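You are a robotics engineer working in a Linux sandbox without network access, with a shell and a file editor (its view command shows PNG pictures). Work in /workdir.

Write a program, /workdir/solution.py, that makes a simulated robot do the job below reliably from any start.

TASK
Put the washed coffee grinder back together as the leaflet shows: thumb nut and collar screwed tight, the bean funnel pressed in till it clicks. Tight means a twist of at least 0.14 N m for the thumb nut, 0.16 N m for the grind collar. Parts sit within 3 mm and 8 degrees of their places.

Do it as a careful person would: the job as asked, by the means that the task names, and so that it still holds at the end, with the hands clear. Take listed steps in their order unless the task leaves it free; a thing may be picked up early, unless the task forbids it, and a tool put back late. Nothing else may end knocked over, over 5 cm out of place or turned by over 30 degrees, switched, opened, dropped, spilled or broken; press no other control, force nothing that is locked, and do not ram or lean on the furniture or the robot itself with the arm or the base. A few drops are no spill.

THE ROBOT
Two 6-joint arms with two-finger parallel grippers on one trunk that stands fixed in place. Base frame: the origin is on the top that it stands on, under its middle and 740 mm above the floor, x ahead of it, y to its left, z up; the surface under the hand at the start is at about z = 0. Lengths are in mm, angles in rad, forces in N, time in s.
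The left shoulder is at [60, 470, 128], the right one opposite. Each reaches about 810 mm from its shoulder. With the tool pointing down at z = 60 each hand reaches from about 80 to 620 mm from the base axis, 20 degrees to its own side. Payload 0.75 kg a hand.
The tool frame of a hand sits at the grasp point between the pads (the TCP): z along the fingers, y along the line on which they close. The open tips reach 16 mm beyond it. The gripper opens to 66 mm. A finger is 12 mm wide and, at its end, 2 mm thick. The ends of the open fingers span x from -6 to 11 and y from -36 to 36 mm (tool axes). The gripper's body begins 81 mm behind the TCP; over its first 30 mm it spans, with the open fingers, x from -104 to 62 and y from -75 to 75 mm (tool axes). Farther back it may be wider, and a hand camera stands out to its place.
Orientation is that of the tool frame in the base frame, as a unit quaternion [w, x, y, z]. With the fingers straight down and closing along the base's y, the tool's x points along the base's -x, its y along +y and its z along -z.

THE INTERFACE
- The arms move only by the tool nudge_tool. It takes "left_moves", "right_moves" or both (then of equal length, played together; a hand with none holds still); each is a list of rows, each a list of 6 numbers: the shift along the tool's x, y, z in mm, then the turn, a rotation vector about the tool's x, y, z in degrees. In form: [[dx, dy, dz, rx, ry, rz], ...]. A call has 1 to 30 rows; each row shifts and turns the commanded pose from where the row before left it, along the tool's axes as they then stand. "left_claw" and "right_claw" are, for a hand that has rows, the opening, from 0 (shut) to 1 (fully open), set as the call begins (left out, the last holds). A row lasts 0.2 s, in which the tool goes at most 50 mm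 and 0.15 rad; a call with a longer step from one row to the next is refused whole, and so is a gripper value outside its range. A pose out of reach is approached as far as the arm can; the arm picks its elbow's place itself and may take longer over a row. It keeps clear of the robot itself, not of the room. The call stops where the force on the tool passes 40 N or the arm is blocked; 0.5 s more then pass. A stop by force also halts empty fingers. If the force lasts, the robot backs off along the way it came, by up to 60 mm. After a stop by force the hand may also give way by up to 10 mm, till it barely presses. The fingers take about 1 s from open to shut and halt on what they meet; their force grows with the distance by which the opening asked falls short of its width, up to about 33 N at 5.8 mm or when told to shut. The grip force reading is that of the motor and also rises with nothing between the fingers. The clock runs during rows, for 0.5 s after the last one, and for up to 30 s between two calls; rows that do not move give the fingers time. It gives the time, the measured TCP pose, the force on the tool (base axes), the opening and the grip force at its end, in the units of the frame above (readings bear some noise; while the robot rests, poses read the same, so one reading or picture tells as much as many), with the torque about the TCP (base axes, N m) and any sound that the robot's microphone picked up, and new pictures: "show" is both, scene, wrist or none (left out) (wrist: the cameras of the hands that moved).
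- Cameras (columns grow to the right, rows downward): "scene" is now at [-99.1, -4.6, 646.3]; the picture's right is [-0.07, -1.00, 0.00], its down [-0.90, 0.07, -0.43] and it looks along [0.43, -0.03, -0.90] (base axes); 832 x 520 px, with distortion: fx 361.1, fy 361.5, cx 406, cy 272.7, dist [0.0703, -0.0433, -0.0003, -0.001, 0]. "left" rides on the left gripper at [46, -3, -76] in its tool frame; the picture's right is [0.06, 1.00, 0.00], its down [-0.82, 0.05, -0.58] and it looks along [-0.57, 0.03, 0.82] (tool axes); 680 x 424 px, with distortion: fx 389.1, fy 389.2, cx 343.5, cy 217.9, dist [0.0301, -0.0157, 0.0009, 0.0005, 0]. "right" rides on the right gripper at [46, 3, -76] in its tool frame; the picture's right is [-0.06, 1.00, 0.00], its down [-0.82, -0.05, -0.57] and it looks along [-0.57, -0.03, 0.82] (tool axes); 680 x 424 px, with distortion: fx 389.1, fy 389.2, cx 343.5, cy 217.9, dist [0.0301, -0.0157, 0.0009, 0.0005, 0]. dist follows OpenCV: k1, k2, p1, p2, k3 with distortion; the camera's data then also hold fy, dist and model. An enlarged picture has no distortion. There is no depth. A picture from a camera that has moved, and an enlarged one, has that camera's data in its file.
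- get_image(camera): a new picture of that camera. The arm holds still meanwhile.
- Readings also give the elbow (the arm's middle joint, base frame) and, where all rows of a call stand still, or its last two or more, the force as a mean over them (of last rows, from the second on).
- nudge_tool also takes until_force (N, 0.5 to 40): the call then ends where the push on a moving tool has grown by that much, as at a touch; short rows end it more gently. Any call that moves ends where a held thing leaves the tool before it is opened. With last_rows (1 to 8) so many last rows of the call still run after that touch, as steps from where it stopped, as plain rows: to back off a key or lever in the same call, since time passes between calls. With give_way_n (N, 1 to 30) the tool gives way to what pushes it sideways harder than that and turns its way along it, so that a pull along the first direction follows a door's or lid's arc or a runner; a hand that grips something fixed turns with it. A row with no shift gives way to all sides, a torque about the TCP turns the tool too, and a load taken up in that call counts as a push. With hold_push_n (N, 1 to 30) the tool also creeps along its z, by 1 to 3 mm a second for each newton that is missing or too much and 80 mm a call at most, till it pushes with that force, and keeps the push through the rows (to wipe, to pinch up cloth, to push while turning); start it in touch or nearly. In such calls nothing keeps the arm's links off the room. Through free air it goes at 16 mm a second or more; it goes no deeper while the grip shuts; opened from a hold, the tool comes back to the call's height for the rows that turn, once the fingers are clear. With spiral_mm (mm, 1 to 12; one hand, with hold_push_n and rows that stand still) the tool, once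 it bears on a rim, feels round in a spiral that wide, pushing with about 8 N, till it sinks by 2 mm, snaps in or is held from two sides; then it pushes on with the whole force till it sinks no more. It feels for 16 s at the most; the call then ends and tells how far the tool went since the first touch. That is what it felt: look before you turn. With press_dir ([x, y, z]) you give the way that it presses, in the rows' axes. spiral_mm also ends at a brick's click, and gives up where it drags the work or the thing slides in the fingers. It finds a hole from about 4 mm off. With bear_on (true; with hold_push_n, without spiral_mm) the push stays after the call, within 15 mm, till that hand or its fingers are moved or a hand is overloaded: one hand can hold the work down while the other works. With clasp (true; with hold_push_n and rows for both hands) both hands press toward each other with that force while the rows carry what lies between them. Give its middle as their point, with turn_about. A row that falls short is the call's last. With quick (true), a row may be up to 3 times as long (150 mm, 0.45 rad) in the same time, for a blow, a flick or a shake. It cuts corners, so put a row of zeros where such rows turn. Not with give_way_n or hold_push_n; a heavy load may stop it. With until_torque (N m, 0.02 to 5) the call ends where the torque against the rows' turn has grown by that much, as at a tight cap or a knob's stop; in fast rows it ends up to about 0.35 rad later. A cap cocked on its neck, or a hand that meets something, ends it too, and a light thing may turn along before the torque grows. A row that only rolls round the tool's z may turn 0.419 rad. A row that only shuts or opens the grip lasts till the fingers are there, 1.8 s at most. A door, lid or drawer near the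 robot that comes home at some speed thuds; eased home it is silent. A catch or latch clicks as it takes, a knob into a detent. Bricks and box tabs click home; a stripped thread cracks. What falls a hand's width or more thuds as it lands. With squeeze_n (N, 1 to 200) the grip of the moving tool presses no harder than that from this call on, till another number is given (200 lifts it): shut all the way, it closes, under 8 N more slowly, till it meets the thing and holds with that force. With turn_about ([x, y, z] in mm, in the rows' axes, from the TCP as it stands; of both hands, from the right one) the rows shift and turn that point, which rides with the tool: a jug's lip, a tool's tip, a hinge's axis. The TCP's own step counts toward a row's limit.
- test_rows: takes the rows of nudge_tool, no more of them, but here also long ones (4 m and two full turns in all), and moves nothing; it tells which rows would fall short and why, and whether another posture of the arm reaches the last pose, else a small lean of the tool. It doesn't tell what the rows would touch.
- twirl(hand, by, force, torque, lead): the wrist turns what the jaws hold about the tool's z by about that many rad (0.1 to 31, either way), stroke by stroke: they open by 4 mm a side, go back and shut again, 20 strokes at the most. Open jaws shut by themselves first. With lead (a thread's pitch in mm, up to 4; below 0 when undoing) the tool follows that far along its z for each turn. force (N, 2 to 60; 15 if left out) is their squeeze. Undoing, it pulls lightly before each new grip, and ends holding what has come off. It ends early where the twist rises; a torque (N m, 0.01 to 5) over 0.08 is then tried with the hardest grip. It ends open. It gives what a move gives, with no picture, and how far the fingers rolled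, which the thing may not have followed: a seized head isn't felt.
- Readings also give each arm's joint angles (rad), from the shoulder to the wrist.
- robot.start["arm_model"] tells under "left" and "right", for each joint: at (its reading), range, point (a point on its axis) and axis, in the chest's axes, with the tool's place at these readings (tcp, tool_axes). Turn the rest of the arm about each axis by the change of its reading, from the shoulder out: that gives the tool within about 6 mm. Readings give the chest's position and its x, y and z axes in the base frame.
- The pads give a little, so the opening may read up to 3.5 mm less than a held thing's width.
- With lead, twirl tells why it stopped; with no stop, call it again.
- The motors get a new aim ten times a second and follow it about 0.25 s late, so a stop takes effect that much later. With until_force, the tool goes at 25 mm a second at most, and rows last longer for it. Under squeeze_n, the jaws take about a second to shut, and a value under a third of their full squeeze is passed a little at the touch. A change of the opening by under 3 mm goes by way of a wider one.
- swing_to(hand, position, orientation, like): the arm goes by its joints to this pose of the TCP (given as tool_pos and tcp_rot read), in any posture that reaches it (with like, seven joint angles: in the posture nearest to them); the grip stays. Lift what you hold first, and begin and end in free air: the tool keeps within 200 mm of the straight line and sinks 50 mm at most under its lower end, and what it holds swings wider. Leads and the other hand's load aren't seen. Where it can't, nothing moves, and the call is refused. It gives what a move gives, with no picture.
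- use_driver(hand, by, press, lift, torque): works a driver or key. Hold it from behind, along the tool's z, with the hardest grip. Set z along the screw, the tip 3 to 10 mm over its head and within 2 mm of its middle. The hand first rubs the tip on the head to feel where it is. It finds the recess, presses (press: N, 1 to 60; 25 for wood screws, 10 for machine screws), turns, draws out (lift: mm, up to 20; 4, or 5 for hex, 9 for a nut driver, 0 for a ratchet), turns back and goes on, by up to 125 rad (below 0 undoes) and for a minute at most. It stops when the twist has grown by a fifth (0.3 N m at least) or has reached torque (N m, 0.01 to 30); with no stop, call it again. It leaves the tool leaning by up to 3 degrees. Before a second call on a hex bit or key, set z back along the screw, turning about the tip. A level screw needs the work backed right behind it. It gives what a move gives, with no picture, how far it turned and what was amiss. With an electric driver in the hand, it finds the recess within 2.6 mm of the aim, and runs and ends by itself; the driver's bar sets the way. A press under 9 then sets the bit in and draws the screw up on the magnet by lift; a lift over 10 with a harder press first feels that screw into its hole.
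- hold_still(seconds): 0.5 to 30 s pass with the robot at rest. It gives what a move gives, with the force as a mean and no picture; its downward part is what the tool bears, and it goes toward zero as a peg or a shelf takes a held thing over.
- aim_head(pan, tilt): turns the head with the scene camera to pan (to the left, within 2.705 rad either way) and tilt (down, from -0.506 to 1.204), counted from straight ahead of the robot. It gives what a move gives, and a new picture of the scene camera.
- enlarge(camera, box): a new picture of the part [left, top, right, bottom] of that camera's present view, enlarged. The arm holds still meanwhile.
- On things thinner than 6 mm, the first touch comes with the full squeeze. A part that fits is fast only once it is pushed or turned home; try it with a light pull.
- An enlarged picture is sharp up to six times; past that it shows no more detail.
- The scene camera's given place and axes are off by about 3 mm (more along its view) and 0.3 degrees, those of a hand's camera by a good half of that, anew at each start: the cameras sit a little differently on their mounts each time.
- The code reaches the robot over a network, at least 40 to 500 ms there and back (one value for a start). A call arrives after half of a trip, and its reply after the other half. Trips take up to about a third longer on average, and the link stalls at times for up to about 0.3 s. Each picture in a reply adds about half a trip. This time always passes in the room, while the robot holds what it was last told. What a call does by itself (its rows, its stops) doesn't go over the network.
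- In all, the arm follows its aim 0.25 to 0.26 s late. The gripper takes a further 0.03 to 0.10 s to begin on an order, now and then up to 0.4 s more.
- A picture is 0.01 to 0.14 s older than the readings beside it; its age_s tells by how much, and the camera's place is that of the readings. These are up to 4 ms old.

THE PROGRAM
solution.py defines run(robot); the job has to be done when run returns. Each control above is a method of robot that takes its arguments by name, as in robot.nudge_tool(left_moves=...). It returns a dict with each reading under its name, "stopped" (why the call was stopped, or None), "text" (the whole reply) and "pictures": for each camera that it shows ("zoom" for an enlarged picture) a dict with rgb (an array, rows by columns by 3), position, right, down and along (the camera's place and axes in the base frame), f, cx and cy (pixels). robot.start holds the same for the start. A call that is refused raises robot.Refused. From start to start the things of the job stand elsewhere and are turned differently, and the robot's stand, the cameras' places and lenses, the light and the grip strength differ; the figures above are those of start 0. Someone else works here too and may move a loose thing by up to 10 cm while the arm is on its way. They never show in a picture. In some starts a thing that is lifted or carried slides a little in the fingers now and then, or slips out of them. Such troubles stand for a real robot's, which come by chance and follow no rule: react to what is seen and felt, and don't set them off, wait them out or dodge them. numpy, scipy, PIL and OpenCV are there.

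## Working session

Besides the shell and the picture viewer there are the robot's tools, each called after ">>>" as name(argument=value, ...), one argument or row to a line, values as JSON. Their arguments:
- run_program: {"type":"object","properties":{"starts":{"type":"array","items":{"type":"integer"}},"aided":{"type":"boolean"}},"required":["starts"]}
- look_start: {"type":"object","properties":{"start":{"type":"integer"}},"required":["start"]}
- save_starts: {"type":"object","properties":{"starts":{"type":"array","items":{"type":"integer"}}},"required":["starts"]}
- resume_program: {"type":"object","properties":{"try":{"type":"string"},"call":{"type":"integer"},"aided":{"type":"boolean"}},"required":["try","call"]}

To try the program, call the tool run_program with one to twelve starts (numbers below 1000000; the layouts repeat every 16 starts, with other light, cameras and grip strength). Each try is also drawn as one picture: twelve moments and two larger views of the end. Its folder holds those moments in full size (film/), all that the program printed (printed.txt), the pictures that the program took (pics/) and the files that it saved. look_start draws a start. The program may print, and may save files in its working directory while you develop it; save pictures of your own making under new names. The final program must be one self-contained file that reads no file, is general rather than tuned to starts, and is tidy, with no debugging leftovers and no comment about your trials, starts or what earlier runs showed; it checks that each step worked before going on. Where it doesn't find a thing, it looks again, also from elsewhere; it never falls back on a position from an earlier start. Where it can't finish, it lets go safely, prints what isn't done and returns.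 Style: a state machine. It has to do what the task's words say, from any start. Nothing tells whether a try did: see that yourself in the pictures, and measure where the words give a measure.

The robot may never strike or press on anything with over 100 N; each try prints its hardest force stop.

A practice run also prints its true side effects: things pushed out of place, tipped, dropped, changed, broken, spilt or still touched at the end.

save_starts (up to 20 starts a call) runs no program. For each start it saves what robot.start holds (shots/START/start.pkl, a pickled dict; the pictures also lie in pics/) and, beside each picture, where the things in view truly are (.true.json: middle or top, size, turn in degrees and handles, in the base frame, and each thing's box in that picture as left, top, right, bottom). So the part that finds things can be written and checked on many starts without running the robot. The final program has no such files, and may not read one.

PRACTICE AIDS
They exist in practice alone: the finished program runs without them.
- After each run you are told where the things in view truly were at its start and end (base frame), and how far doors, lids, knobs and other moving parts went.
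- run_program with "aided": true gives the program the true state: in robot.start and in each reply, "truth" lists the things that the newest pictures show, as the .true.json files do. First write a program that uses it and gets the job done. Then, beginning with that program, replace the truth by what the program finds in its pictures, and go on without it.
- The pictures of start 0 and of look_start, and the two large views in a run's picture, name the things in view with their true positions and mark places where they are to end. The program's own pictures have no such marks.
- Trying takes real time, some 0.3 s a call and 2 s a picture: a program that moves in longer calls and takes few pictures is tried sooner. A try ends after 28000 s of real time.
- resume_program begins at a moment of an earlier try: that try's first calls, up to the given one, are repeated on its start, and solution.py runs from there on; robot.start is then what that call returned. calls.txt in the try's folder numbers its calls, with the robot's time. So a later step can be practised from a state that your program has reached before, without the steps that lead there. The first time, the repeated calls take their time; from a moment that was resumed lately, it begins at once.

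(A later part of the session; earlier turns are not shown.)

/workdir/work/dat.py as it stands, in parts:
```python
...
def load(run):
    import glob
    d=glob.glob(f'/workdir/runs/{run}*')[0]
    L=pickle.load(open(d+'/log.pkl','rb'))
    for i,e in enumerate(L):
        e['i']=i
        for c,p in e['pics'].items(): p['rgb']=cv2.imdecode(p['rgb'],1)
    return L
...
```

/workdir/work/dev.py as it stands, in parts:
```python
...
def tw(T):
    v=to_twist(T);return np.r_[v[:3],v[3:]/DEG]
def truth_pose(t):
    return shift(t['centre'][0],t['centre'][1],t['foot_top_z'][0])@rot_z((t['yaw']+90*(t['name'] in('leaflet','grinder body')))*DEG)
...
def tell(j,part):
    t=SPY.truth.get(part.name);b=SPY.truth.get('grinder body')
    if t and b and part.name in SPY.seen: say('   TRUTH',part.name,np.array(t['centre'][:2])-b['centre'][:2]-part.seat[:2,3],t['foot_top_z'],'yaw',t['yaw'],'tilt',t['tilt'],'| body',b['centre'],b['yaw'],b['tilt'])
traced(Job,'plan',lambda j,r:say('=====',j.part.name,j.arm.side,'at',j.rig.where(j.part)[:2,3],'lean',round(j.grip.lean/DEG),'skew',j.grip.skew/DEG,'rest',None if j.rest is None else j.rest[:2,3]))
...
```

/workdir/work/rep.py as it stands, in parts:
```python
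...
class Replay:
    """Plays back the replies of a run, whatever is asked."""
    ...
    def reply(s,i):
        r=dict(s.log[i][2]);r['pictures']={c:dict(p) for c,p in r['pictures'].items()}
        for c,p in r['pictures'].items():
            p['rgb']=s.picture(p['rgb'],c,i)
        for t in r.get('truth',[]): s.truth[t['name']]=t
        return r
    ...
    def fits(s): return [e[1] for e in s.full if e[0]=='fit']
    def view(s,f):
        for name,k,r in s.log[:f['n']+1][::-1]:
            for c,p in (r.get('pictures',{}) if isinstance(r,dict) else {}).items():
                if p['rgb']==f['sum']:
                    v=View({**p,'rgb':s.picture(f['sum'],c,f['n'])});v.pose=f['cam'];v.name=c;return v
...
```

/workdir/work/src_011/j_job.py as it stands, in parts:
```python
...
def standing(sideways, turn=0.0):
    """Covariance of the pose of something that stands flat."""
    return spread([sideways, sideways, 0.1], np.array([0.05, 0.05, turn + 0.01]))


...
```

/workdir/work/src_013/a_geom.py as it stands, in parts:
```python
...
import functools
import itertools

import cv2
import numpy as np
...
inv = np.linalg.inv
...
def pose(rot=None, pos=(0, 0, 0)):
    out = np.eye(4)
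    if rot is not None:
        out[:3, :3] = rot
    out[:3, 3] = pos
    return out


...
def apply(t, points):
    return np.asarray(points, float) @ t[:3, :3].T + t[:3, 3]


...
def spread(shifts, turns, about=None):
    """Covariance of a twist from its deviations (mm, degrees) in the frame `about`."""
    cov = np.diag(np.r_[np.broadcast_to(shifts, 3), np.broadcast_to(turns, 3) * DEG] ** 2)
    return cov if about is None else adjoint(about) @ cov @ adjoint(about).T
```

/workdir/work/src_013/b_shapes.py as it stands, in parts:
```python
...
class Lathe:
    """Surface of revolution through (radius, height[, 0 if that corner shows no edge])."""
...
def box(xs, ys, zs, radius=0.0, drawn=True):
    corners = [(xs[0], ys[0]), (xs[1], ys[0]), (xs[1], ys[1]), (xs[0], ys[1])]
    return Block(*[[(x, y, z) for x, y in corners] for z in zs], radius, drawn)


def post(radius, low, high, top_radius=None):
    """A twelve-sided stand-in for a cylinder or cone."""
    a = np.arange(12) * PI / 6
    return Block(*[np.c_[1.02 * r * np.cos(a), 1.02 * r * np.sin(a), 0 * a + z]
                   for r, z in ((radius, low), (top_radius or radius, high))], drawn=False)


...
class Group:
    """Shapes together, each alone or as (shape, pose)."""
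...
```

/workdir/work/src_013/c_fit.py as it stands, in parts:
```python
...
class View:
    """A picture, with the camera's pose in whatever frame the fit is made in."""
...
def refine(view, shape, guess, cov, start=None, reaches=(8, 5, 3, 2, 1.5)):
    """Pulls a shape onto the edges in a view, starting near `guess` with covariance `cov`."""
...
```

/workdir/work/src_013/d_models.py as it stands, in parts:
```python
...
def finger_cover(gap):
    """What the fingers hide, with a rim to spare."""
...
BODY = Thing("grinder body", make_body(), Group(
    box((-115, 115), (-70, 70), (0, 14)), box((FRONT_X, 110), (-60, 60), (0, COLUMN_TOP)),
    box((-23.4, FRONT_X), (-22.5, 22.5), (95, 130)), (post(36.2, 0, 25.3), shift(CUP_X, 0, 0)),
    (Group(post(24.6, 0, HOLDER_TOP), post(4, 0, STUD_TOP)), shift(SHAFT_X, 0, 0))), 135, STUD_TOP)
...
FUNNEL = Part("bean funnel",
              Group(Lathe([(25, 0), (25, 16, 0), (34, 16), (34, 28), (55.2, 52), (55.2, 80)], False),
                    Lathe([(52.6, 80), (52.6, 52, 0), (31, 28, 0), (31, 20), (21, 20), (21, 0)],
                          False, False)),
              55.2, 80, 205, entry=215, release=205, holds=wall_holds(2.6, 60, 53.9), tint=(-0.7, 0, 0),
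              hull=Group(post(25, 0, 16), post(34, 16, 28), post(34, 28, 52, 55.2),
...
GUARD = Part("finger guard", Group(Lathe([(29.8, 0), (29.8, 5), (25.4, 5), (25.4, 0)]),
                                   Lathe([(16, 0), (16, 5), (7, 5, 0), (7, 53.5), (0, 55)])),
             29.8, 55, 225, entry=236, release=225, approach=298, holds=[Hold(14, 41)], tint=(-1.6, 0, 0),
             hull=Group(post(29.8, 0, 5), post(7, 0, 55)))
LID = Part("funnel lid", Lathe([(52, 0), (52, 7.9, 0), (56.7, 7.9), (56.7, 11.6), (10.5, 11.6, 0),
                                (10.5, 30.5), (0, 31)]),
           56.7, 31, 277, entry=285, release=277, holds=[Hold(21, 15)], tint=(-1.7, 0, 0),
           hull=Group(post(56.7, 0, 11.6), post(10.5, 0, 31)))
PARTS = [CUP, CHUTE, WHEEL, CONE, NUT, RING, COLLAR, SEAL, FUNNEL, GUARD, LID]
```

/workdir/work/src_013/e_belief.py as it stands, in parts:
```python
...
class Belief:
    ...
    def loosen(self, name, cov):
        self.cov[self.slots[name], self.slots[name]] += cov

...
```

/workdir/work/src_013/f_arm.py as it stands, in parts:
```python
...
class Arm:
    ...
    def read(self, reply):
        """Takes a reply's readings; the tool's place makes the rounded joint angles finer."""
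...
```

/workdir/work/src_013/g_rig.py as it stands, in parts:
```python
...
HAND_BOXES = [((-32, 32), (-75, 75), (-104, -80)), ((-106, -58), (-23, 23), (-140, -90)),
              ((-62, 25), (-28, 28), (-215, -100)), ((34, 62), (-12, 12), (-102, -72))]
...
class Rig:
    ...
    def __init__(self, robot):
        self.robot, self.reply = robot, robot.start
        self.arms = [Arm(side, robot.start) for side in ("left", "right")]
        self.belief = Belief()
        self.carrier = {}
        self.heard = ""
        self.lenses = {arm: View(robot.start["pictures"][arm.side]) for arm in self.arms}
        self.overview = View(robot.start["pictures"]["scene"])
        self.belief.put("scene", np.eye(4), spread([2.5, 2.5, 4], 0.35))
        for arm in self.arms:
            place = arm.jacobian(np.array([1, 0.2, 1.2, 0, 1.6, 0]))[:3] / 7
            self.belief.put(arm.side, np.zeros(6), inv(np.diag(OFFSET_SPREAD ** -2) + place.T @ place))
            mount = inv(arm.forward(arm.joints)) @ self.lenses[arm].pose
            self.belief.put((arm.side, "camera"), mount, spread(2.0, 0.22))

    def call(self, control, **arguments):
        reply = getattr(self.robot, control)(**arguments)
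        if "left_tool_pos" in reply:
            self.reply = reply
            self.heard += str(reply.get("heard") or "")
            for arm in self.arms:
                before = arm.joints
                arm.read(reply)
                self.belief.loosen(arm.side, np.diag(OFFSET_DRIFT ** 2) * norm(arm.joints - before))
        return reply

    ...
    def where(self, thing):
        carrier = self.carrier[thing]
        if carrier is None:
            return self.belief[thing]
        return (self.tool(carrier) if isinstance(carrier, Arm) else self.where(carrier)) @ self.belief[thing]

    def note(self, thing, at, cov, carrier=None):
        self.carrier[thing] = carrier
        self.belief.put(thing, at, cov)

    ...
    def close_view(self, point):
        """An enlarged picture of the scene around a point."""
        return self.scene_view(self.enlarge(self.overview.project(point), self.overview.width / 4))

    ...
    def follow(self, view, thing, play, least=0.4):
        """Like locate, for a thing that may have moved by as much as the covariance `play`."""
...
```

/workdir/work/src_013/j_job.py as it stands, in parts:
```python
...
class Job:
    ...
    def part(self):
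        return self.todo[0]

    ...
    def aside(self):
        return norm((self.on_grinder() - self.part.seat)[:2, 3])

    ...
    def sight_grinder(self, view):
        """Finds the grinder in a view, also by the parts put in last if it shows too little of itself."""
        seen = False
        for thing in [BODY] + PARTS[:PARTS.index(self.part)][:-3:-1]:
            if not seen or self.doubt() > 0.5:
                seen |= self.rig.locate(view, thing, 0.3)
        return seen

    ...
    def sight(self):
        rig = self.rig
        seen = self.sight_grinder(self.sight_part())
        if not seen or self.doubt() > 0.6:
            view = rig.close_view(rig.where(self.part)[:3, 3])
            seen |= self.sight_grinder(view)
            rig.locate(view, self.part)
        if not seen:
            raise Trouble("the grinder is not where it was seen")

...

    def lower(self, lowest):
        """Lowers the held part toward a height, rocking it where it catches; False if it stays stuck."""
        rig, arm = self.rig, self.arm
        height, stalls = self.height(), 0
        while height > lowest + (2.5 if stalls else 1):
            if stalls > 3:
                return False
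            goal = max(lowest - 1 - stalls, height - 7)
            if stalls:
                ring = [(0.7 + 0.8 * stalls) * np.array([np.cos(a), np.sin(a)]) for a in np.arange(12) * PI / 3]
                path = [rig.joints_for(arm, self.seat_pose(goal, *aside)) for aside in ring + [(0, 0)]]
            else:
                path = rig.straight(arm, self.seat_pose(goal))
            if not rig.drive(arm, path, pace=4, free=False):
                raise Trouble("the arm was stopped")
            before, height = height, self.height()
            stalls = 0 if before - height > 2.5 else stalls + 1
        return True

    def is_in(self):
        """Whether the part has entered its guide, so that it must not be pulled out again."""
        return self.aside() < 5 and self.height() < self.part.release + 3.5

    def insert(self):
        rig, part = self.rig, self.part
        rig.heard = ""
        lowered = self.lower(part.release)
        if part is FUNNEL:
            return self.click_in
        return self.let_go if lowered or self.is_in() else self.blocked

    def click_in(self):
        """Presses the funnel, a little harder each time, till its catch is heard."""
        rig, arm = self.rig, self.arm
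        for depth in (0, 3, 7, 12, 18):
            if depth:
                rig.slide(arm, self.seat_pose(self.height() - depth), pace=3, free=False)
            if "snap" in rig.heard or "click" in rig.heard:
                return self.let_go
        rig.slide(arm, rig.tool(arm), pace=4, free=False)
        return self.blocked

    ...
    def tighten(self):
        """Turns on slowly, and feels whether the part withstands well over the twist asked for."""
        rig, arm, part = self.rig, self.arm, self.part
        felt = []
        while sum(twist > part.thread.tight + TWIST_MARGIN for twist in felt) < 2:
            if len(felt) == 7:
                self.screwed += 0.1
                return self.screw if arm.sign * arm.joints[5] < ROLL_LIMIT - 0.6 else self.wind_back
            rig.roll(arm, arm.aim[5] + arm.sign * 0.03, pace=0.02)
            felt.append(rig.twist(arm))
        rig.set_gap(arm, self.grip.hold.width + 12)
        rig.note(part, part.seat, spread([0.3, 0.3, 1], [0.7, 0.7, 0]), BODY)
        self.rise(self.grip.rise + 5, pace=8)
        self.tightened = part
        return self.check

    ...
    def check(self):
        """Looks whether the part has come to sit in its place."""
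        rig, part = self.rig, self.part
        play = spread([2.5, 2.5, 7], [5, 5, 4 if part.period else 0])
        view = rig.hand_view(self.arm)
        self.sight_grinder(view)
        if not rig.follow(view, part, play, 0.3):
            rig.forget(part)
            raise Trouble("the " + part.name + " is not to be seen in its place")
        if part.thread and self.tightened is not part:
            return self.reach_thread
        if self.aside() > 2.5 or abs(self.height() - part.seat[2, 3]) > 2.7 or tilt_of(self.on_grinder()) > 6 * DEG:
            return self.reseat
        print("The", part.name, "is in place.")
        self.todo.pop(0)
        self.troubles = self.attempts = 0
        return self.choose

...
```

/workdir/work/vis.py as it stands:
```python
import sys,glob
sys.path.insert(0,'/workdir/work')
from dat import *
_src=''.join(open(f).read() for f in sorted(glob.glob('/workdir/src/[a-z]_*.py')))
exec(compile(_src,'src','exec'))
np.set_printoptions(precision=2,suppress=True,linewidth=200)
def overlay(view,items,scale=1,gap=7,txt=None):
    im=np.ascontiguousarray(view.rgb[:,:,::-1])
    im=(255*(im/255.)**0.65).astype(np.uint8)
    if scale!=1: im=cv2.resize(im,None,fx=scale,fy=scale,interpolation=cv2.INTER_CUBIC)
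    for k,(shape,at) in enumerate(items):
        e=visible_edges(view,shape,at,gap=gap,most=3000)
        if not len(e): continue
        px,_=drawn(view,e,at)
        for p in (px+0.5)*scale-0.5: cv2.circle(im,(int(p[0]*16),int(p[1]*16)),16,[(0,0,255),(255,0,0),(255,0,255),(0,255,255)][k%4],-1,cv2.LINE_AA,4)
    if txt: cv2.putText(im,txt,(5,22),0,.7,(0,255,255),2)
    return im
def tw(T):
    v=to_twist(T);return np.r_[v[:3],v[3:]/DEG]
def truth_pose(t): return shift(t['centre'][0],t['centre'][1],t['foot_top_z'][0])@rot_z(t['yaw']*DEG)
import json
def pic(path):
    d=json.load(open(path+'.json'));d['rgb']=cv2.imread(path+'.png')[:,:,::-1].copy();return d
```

```bash
cd /workdir/work && cat > t20.py <<'E'
from rep import *
R=Replay('013_start36')
print({k:v for k,v in R.log[524][2]['truth'][0].items()})
for t in R.log[524][2]['truth']: print(t['name'],t['centre'],t.get('size'),t['foot_top_z'])
fs=[f for f in R.fits() if f['name']=='funnel lid' and f['n'] in(523,524)]
ims=[]
for f in (fs[0],fs[-1]):
    v=R.view(f);print(f['n'],v.name,v.focal,v.pose[:3,3])
    v.blockers=[]
    ims.append(overlay(v,[(LID.shape,f['pose'])]+([(FUNNEL.shape,f['things']['bean funnel'])] if v.name=='zoom' else []),scale=1.5,gap=14))
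cv2.imwrite('/workdir/pics/a.png',ims[1]);cv2.imwrite('/workdir/pics/b.png',ims[0])
E
python t20.py
```

```text
{'name': 'dosing cup', 'centre': [312.0, 40.0, 47.0], 'size': [58.0, 58.0, 62.0], 'yaw': 26.0, 'tilt': 0, 'foot_top_z': [16.0, 78.0]}
dosing cup [312.0, 40.0, 47.0] [58.0, 58.0, 62.0] [16.0, 78.0]
grounds chute [332.0, 41.0, 121.0] [36.0, 54.0, 44.0] [98.0, 144.0]
sweeper wheel [410.0, 40.0, 160.0] [42.0, 42.0, 9.0] [155.0, 164.0]
cone burr [410.0, 40.0, 175.0] [29.0, 29.0, 22.0] [164.0, 186.0]
ring burr [410.0, 40.0, 180.0] [50.0, 44.0, 23.0] [168.0, 191.0]
silicone seal [410.0, 40.0, 200.0] [50.0, 50.0, 9.0] [196.0, 205.0]
finger guard [410.0, 40.0, 252.0] [60.0, 60.0, 55.0] [225.0, 280.0]
funnel lid [412.0, 39.0, 306.0] [114.0, 114.0, 31.0] [290.0, 322.0]
thumb nut [410.0, 40.0, 193.0] [25.0, 25.0, 14.0] [186.0, 200.0]
grind collar [410.0, 40.0, 188.0] [59.0, 59.0, 54.0] [161.0, 215.0]
bean funnel [410.0, 40.0, 245.0] [111.0, 111.0, 80.0] [205.0, 285.0]
grinder body [375.0, 41.0, 99.0] [140.0, 230.0, 198.0] [0.0, 198.0]
leaflet [649.0, 340.0, 133.0] [420.0, 193.0, 265.0] [0.0, 265.0]
523 left [389.1 389.2] [352.23  95.93 367.8 ]
524 zoom [1611.3 1611.3] [-91.93   1.46 660.4 ]
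```

View /workdir/pics/a.png

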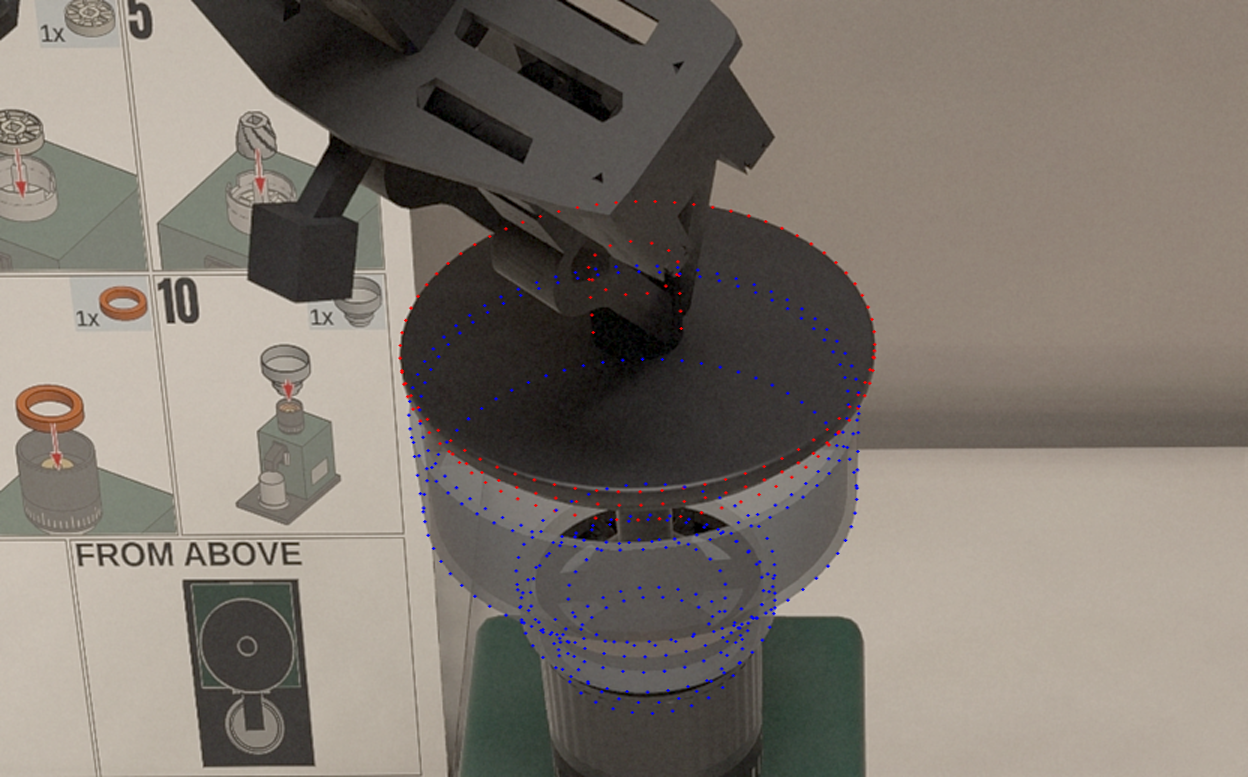

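View /workdir/pics/b.png

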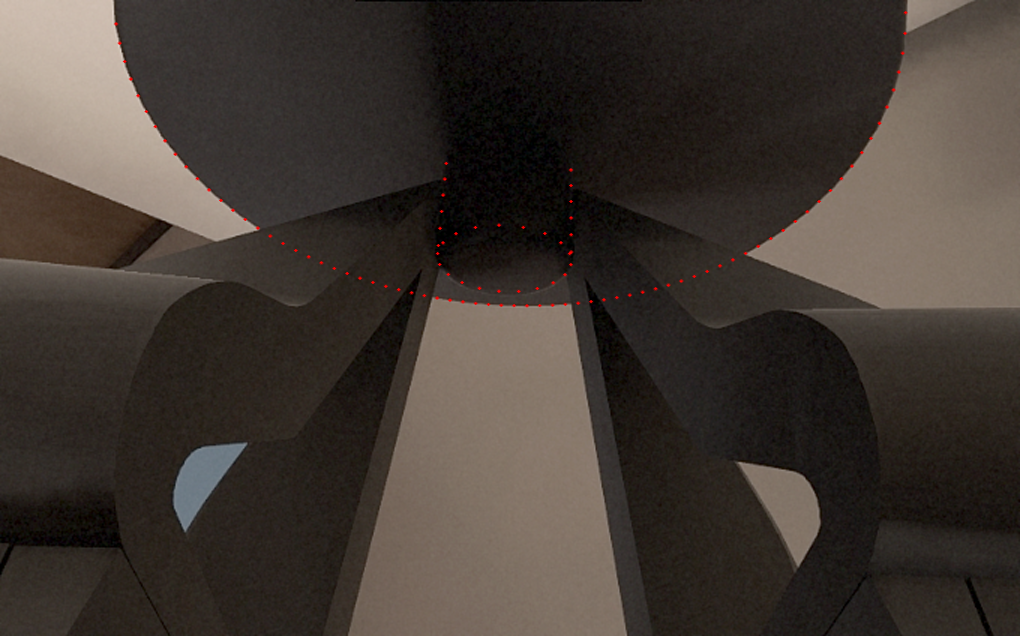

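```bash
cd /workdir/work && grep -h "heard" ../runs/013*/trace.txt | awk '{$1="";$2="";print}' | sort | uniq -c; cat > t21.py <<'E'
from rep import *
data=[]
for s in (32,34,36,45,47):
    R=Replay('013_start%d'%s)
    for f in R.fits():
        if f['name']=='funnel lid' and not f['wide'] and 'funnel lid' in f['seen']:
            v=R.view(f)
            v.blockers=[]
            for side,(tool,gap) in f['tools'].items():
                if v.name==side: v.blockers.append(Group((finger_cover(gap),tool)))
                elif v.name=='zoom': v.blockers.append(Group((Group(finger_cover(gap),*[box(*b,drawn=False) for b in HAND_BOXES]),tool)))
            if v.rgb.shape[1]>900: continue
            v._slopes={};data.append((s,f,v))
pickle.dump([(s,f,v.name,dict(rgb=v.rgb,f=v.focal[0],fy=v.focal[1],cx=v.centre[0],cy=v.centre[1],dist=v.dist,right=v.pose[:3,0],down=v.pose[:3,1],along=v.pose[:3,2],position=v.pose[:3,3])) for s,f,v in data],open('lidviews.pkl','wb'))
for s,f,v in data:
    if v.name=='zoom':
        t=f['truth']['funnel lid'];c=f['pose']@[0,0,15.5,1]
        b=f['things']['grinder body'];tb=f['truth']['grinder body']['centre']
        print(s,f['n'],c[:3]-t['centre'],b[:2,3]-tb[:2],b[2,3],f['things']['bean funnel'][:3,3]-f['truth']['bean funnel']['centre']+(0,0,40))
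        if s==36 and f['n']==524:
            im=overlay(v,[(LID.shape,f['pose'])],scale=4,gap=14)
            cv2.imwrite('/workdir/pics/a.png',np.hstack([im[700:1500,1000:1600],im[700:1500,1800:2400]]))
E
python t21.py
```

```text
      2   !! {'heard': 'pop'}
      6   !! {'heard': 'snap'}Traceback (most recent call last):
  File "/workdir/work/t21.py", line 8, in <module>
    v.blockers=[]
    ^^^^^^^^^^
AttributeError: 'NoneType' object has no attribute 'blockers' and no __dict__ for setting new attributes
```

View /workdir/pics/a.png

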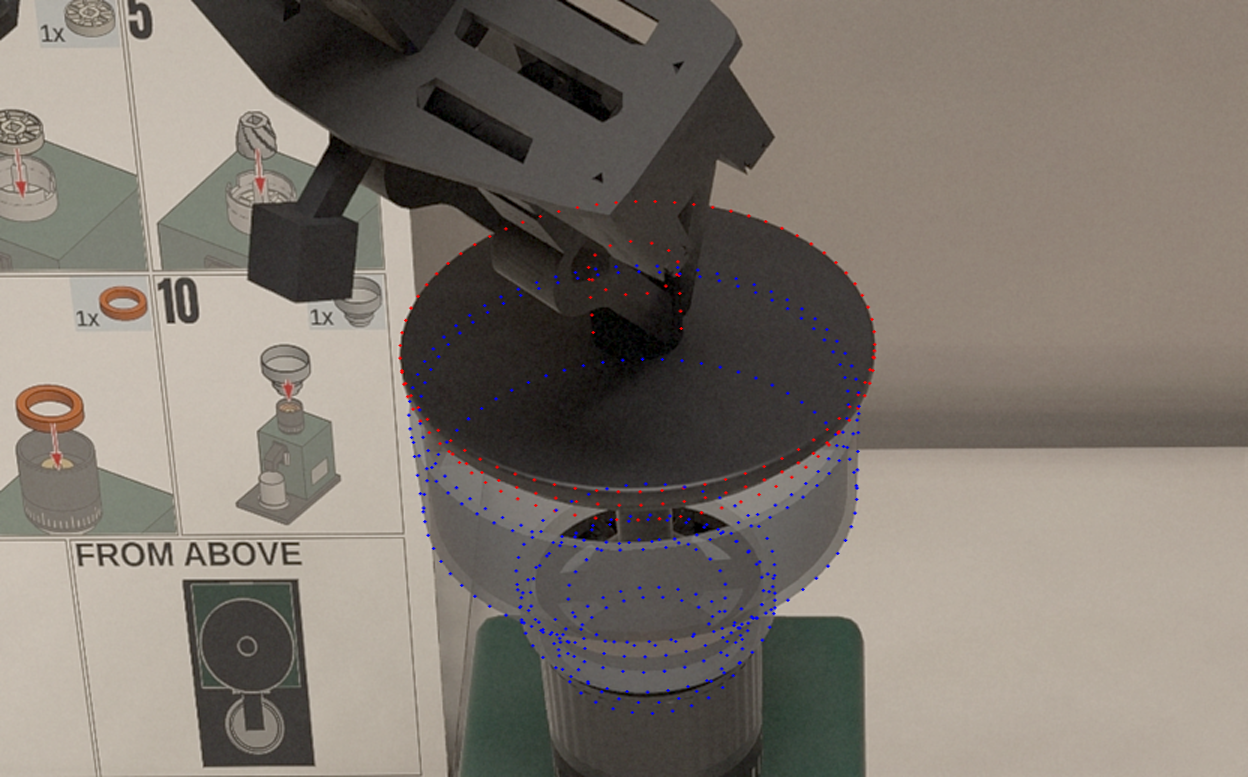

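```bash
cd /workdir/work && sed -i 's/^            v.blockers=\[\]/            if v is None: continue\n            v.blockers=[]/' t21.py && python t21.py
```

```text
32 498 [-0.41  0.65  0.42] [1.23 1.  ] -0.011091550019154342 [0.91 1.13 0.2 ]
32 501 [-0.18  0.7   0.43] [1.27 0.91] -0.011057033136180507 [0.92 1.04 0.19]
34 467 [-4.5   0.67  0.85] [-2.51  1.06] -0.0069435037329410336 [-2.7   1.35  0.1 ]
34 471 [-5.1   1.31  0.09] [-2.7   1.04] -0.005765774396543722 [-2.89  1.33  0.05]
36 520 [-1.86  1.56  0.76] [1.15 0.37] -0.00040832157964093135 [1.11 1.84 0.38]
36 524 [-1.57  0.92  1.27] [1.08 0.3 ] 0.0016679483769420588 [1.01 1.77 0.38]
45 553 [-1.38  0.12  0.24] [ 0.74 -0.94] -0.032146821764757354 [ 0.84 -0.49 -0.48]
45 557 [-1.45 -0.59  0.16] [ 0.75 -0.96] -0.03269728950244675 [ 0.82 -0.5  -0.49]
47 429 [-0.97  2.38 -0.09] [ 0.93 -0.82] 0.018171736281974753 [ 0.57  1.98 -0.57]
47 433 [-1.61  1.97  0.56] [ 0.92 -0.81] 0.020091626360471144 [ 0.51  2.03 -0.58]
47 452 [-0.89  2.21  0.75] [ 0.9  -0.82] 0.02048270517892146 [ 0.45  2.05 -0.58]
47 455 [-1.15  1.98  0.09] [ 0.9  -0.82] 0.02110170596594059 [ 0.41  2.07 -0.58]
```

View /workdir/pics/a.png

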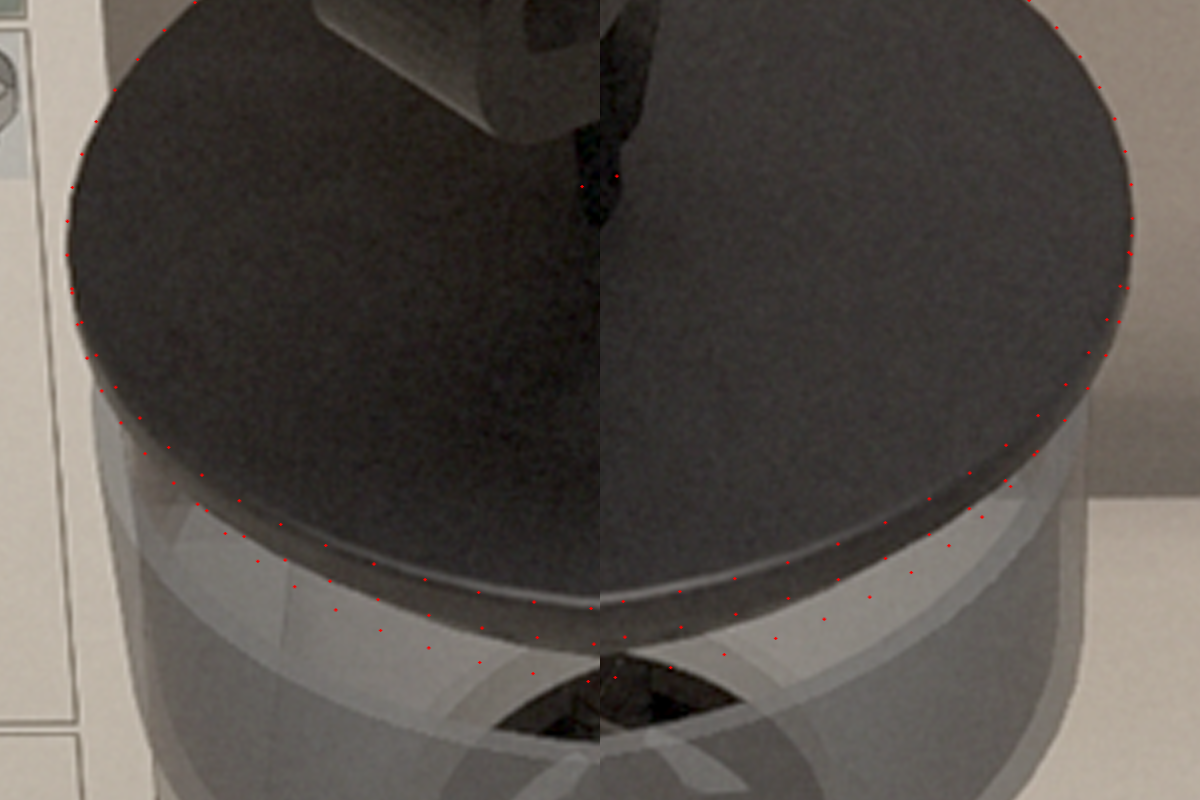

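```bash
cd /workdir/work && cat > t22.py <<'E'
from rep import *
D=pickle.load(open('lidviews.pkl','rb'));V=[]
for s,f,name,p in D:
    v=View(p);v.blockers=[]
    for side,(tool,gap) in f['tools'].items():
        if name==side: v.blockers.append(Group((finger_cover(gap),tool)))
        elif name=='zoom': v.blockers.append(Group((Group(finger_cover(gap),*[box(*b,drawn=False) for b in HAND_BOXES]),tool)))
    V.append((s,f,name,v))
def lid(rp,rl,zl,rt,zt,rk=10.5,zk=30.5): return Lathe([(rp,0),(52,zl,0),(rl,zl),(rt,zt),(rk,zt,0),(rk,zk),(0,31)])
def ev(p,show=False):
    sh=lid(*p);sup={'zoom':[],'hand':[]};err=[];herr=[]
    for s,f,name,v in V:
        if name!='zoom' and (f['n']%3): continue
        fit=refine(v,sh,f['pose'],spread(4,[1.5,1.5,.01]),reaches=(4,3,2,1.5))
        sup['zoom' if name=='zoom' else 'hand'].append(fit.support)
        if name=='zoom':
            t=f['truth'];c=(fit.pose@[0,0,15.5,1])[:3]-t['funnel lid']['centre']
            err.append(c-(f['things']['bean funnel'][:3,3]-t['bean funnel']['centre']+(0,0,40)))
        else: herr.append(tw(inv(f['tools'][name][0])@fit.pose@inv(f['pose'])@f['tools'][name][0])[:3])
    print(p,'zoom %.3f hand %.3f'%(np.mean(sup['zoom']),np.mean(sup['hand'])),np.mean(err,0),np.std(err,0),'hand shift',np.mean(herr,0))
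    if show: print(np.array(err))
if __name__=='__main__':
  for p in [(52,56.7,7.9,56.7,11.6),(48,56.7,7.9,56.7,11.6),(47,56.7,7.9,56.7,11.6),(49,56.7,7.9,56.7,11.6),(48,57,8,56.7,11.6),(48,57,8,57,11.6),(48,57,8,57,11.2),(48,57,8.5,56.8,11.6),(48,57,7.5,56.8,11.6)]: ev(p)
E
python t22.py
```

```text
(52, 56.7, 7.9, 56.7, 11.6) zoom 0.652 hand 0.815 [-2.25 -0.09  0.88] [0.38 0.41 0.44] hand shift [0.06 0.04 0.14]
(48, 56.7, 7.9, 56.7, 11.6) zoom 0.739 hand 0.816 [-2.27 -0.09  0.89] [0.39 0.42 0.44] hand shift [0.06 0.02 0.15]
(47, 56.7, 7.9, 56.7, 11.6) zoom 0.750 hand 0.816 [-2.27 -0.1   0.89] [0.39 0.42 0.44] hand shift [0.06 0.02 0.15]
(49, 56.7, 7.9, 56.7, 11.6) zoom 0.760 hand 0.816 [-2.22 -0.1   0.87] [0.37 0.41 0.45] hand shift [0.06 0.04 0.14]
(48, 57, 8, 56.7, 11.6) zoom 0.762 hand 0.800 [-0.92 -0.08 -0.03] [0.27 0.33 0.48] hand shift [-0.06 -0.06  0.12]
(48, 57, 8, 57, 11.6) zoom 0.722 hand 0.810 [-0.38 -0.07 -0.64] [0.41 0.32 0.43] hand shift [-0.22 -0.03  0.82]
(48, 57, 8, 57, 11.2) zoom 0.714 hand 0.826 [-0.37 -0.05 -0.51] [0.35 0.32 0.47] hand shift [-0.17 -0.02  0.49]
(48, 57, 8.5, 56.8, 11.6) zoom 0.704 hand 0.804 [-1.2  -0.06 -0.18] [0.41 0.33 0.43] hand shift [-0.2  -0.01  0.34]
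(48, 57, 7.5, 56.8, 11.6) zoom 0.770 hand 0.793 [ 0.09 -0.08 -0.76] [0.37 0.32 0.46] hand shift [-0.03 -0.06  0.38]
```

```bash
cd /workdir/work && cat > t23.py <<'E'
from t22 import *
for p in [(48.6,57,7.7,56.8,11.4),(48.6,57,7.7,56.8,11.2),(48.6,57,7.5,56.7,11.4),(48.6,57,7.3,56.7,11.4),(48.6,56.9,7.3,56.8,11.3),(48.6,57,7.7,56.9,11.2),(49,57,7.7,56.8,11.4,10.7,30.5),(49,57,7.7,56.8,11.4,10.5,30.0)]: ev(p)
E
python t23.py
```

```text
(48.6, 57, 7.7, 56.8, 11.4) zoom 0.766 hand 0.806 [-0.55 -0.07 -0.13] [0.26 0.32 0.49] hand shift [-0.14 -0.04  0.13]
(48.6, 57, 7.7, 56.8, 11.2) zoom 0.738 hand 0.813 [-0.93 -0.07  0.29] [0.34 0.33 0.47] hand shift [-0.09 -0.03 -0.02]
(48.6, 57, 7.5, 56.7, 11.4) zoom 0.772 hand 0.801 [-0.49 -0.07 -0.14] [0.64 0.33 0.4 ] hand shift [-0.02 -0.07 -0.03]
(48.6, 57, 7.3, 56.7, 11.4) zoom 0.758 hand 0.795 [-0.39 -0.06 -0.22] [0.76 0.32 0.42] hand shift [ 0.22 -0.04  0.06]
(48.6, 56.9, 7.3, 56.8, 11.3) zoom 0.776 hand 0.813 [-0.49 -0.08 -0.04] [0.33 0.33 0.5 ] hand shift [-0.01 -0.02  0.09]
(48.6, 57, 7.7, 56.9, 11.2) zoom 0.718 hand 0.817 [-0.71 -0.05  0.01] [0.42 0.33 0.46] hand shift [-0.22 -0.01  0.17]
(49, 57, 7.7, 56.8, 11.4, 10.7, 30.5) zoom 0.782 hand 0.821 [-0.58 -0.07 -0.12] [0.27 0.32 0.48] hand shift [-0.17 -0.12  0.05]
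(49, 57, 7.7, 56.8, 11.4, 10.5, 30.0) zoom 0.779 hand 0.792 [-0.58 -0.07 -0.12] [0.27 0.32 0.48] hand shift [-0.26 -0.06  0.11]
```

```bash
cd /workdir && python - <<'E'
import re
def sub(f,a,b):
    s=open(f).read();assert s.count(a)==1,(f,a,s.count(a));open(f,'w').write(s.replace(a,b))
sub('src/d_models.py','''Lathe([(52, 0), (52, 7.9, 0), (56.7, 7.9), (56.7, 11.6), (10.5, 11.6, 0),
                                (10.5, 30.5), (0, 31)]),
           56.7, 31,''','''Lathe([(49, 0), (52, 7.5, 0), (57, 7.5), (56.85, 11.4), (10.7, 11.4, 0),
                                (10.7, 30.5), (0, 31)]),
           57, 31,''')
sub('src/d_models.py','post(56.7, 0, 11.6), post(10.5, 0, 31)','post(57, 0, 11.6), post(10.7, 0, 31)')
sub('src/g_rig.py','self.heard = ""','self.latched = False')
sub('src/g_rig.py','''            self.heard += str(reply.get("heard") or "")
''','''            for sound in re.findall("snap|click|pop", str(reply.get("heard"))):
                self.latched = sound != "pop"
''')
sub('src/a_geom.py','import itertools\n','import itertools\nimport re\n')
sub('src/j_job.py','''    def lower(self, lowest):
        """Lowers the held part toward a height, rocking it where it catches; False if it stays stuck."""''','''    def lower(self, lowest, rockings):
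        """Lowers the held part toward a height, rocking it where it catches; False if it stays stuck."""''')
sub('src/j_job.py','if stalls > 3:','if stalls > rockings:')
sub('src/j_job.py','''        rig.heard = ""
        lowered = self.lower(part.release)
        if part is FUNNEL:
            return self.click_in
        return self.let_go if lowered or self.is_in() else self.blocked
''','''        rig.latched &= part is not FUNNEL
        # Rocking the lid could lever the funnel out of its catch.
        lowered = self.lower(part.release, max(0, self.attempts - 1) if part is LID else 3) or self.is_in()
        if part is FUNNEL or lowered and self.needs_click():
            return self.click_in
        return self.let_go if lowered else self.blocked

    def needs_click(self):
        return self.part in (FUNNEL, GUARD, LID) and not self.rig.latched
''')
sub('src/j_job.py','''            if "snap" in rig.heard or "click" in rig.heard:''','''            if rig.latched:''')
sub('src/j_job.py','''        rig.note(part, part.seat, spread([0.3, 0.3, 1], [0.7, 0.7, 0]), BODY)
''','''        rig.note(part, part.seat, spread([0.3, 0.3, 1], [0.7, 0.7, 0]), BODY)
        rig.belief.loosen(BODY, standing(1.5, 1))
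''')
sub('src/j_job.py','''        self.sight_grinder(view)
        if not rig.follow(view, part, play, 0.3):''','''        if not self.sight_grinder(view):
            view = rig.close_view(rig.where(part)[:3, 3])
            self.sight_grinder(view)
        if not rig.follow(view, part, play, 0.3):''')
sub('src/j_job.py','''        if self.aside() > 2.5 or abs''','''        if self.needs_click() or self.aside() > 2.5 or abs''')
E
sed -i 's/(s.reply(0))/&/' work/rep.py; cat work/slips.py; python - <<'E'
s=open('/workdir/work/dev.py').read()
s=s.replace("np.array(t['centre'][:2])-b['centre'][:2]-part.seat[:2,3]","np.array(t['centre'][:2])-apply(truth_pose(b),part.seat[:3,3])[:2]")
open('/workdir/work/dev.py','w').write(s)
E
./build.sh dev
```

```text
from rep import *
for d in sorted(glob.glob('/workdir/runs/'+sys.argv[1]+'*')):
    try: L=pickle.load(open(d+'/log.pkl','rb'))
    except Exception: continue
    C=[e for e in L if e[0] not in('fit','drive')];grasps=0
    for i,(n,k,r) in enumerate(C):
        if n=='nudge_tool' and (k.get('left_claw')==0 or k.get('right_claw')==0): grasps+=1;g=i
        if isinstance(r,dict) and 'left the tool' in (r.get('stopped') or ''):
            s='left' if 'left hand' in r['stopped'] else 'right';p=C[i-1][2]
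            rows=np.array(k[s+'_moves']);row=int(r['stopped'].split('row ')[1].split()[0])
            print(os.path.basename(d),'#',i,'grasp',grasps,'gap',C[g][2][s+'_finger_gap'],'at',C[g][2][s+'_tool_pos'],'t+%.1f'%(r['time']-C[g][2]['time']),'from',p[s+'_tool_pos'],'to',r[s+'_tool_pos'],'row',row,'of',len(rows),'step',norm(rows[row-1,:3]).round(),'gap',r[s+'_finger_gap'],r.get('heard'))
```

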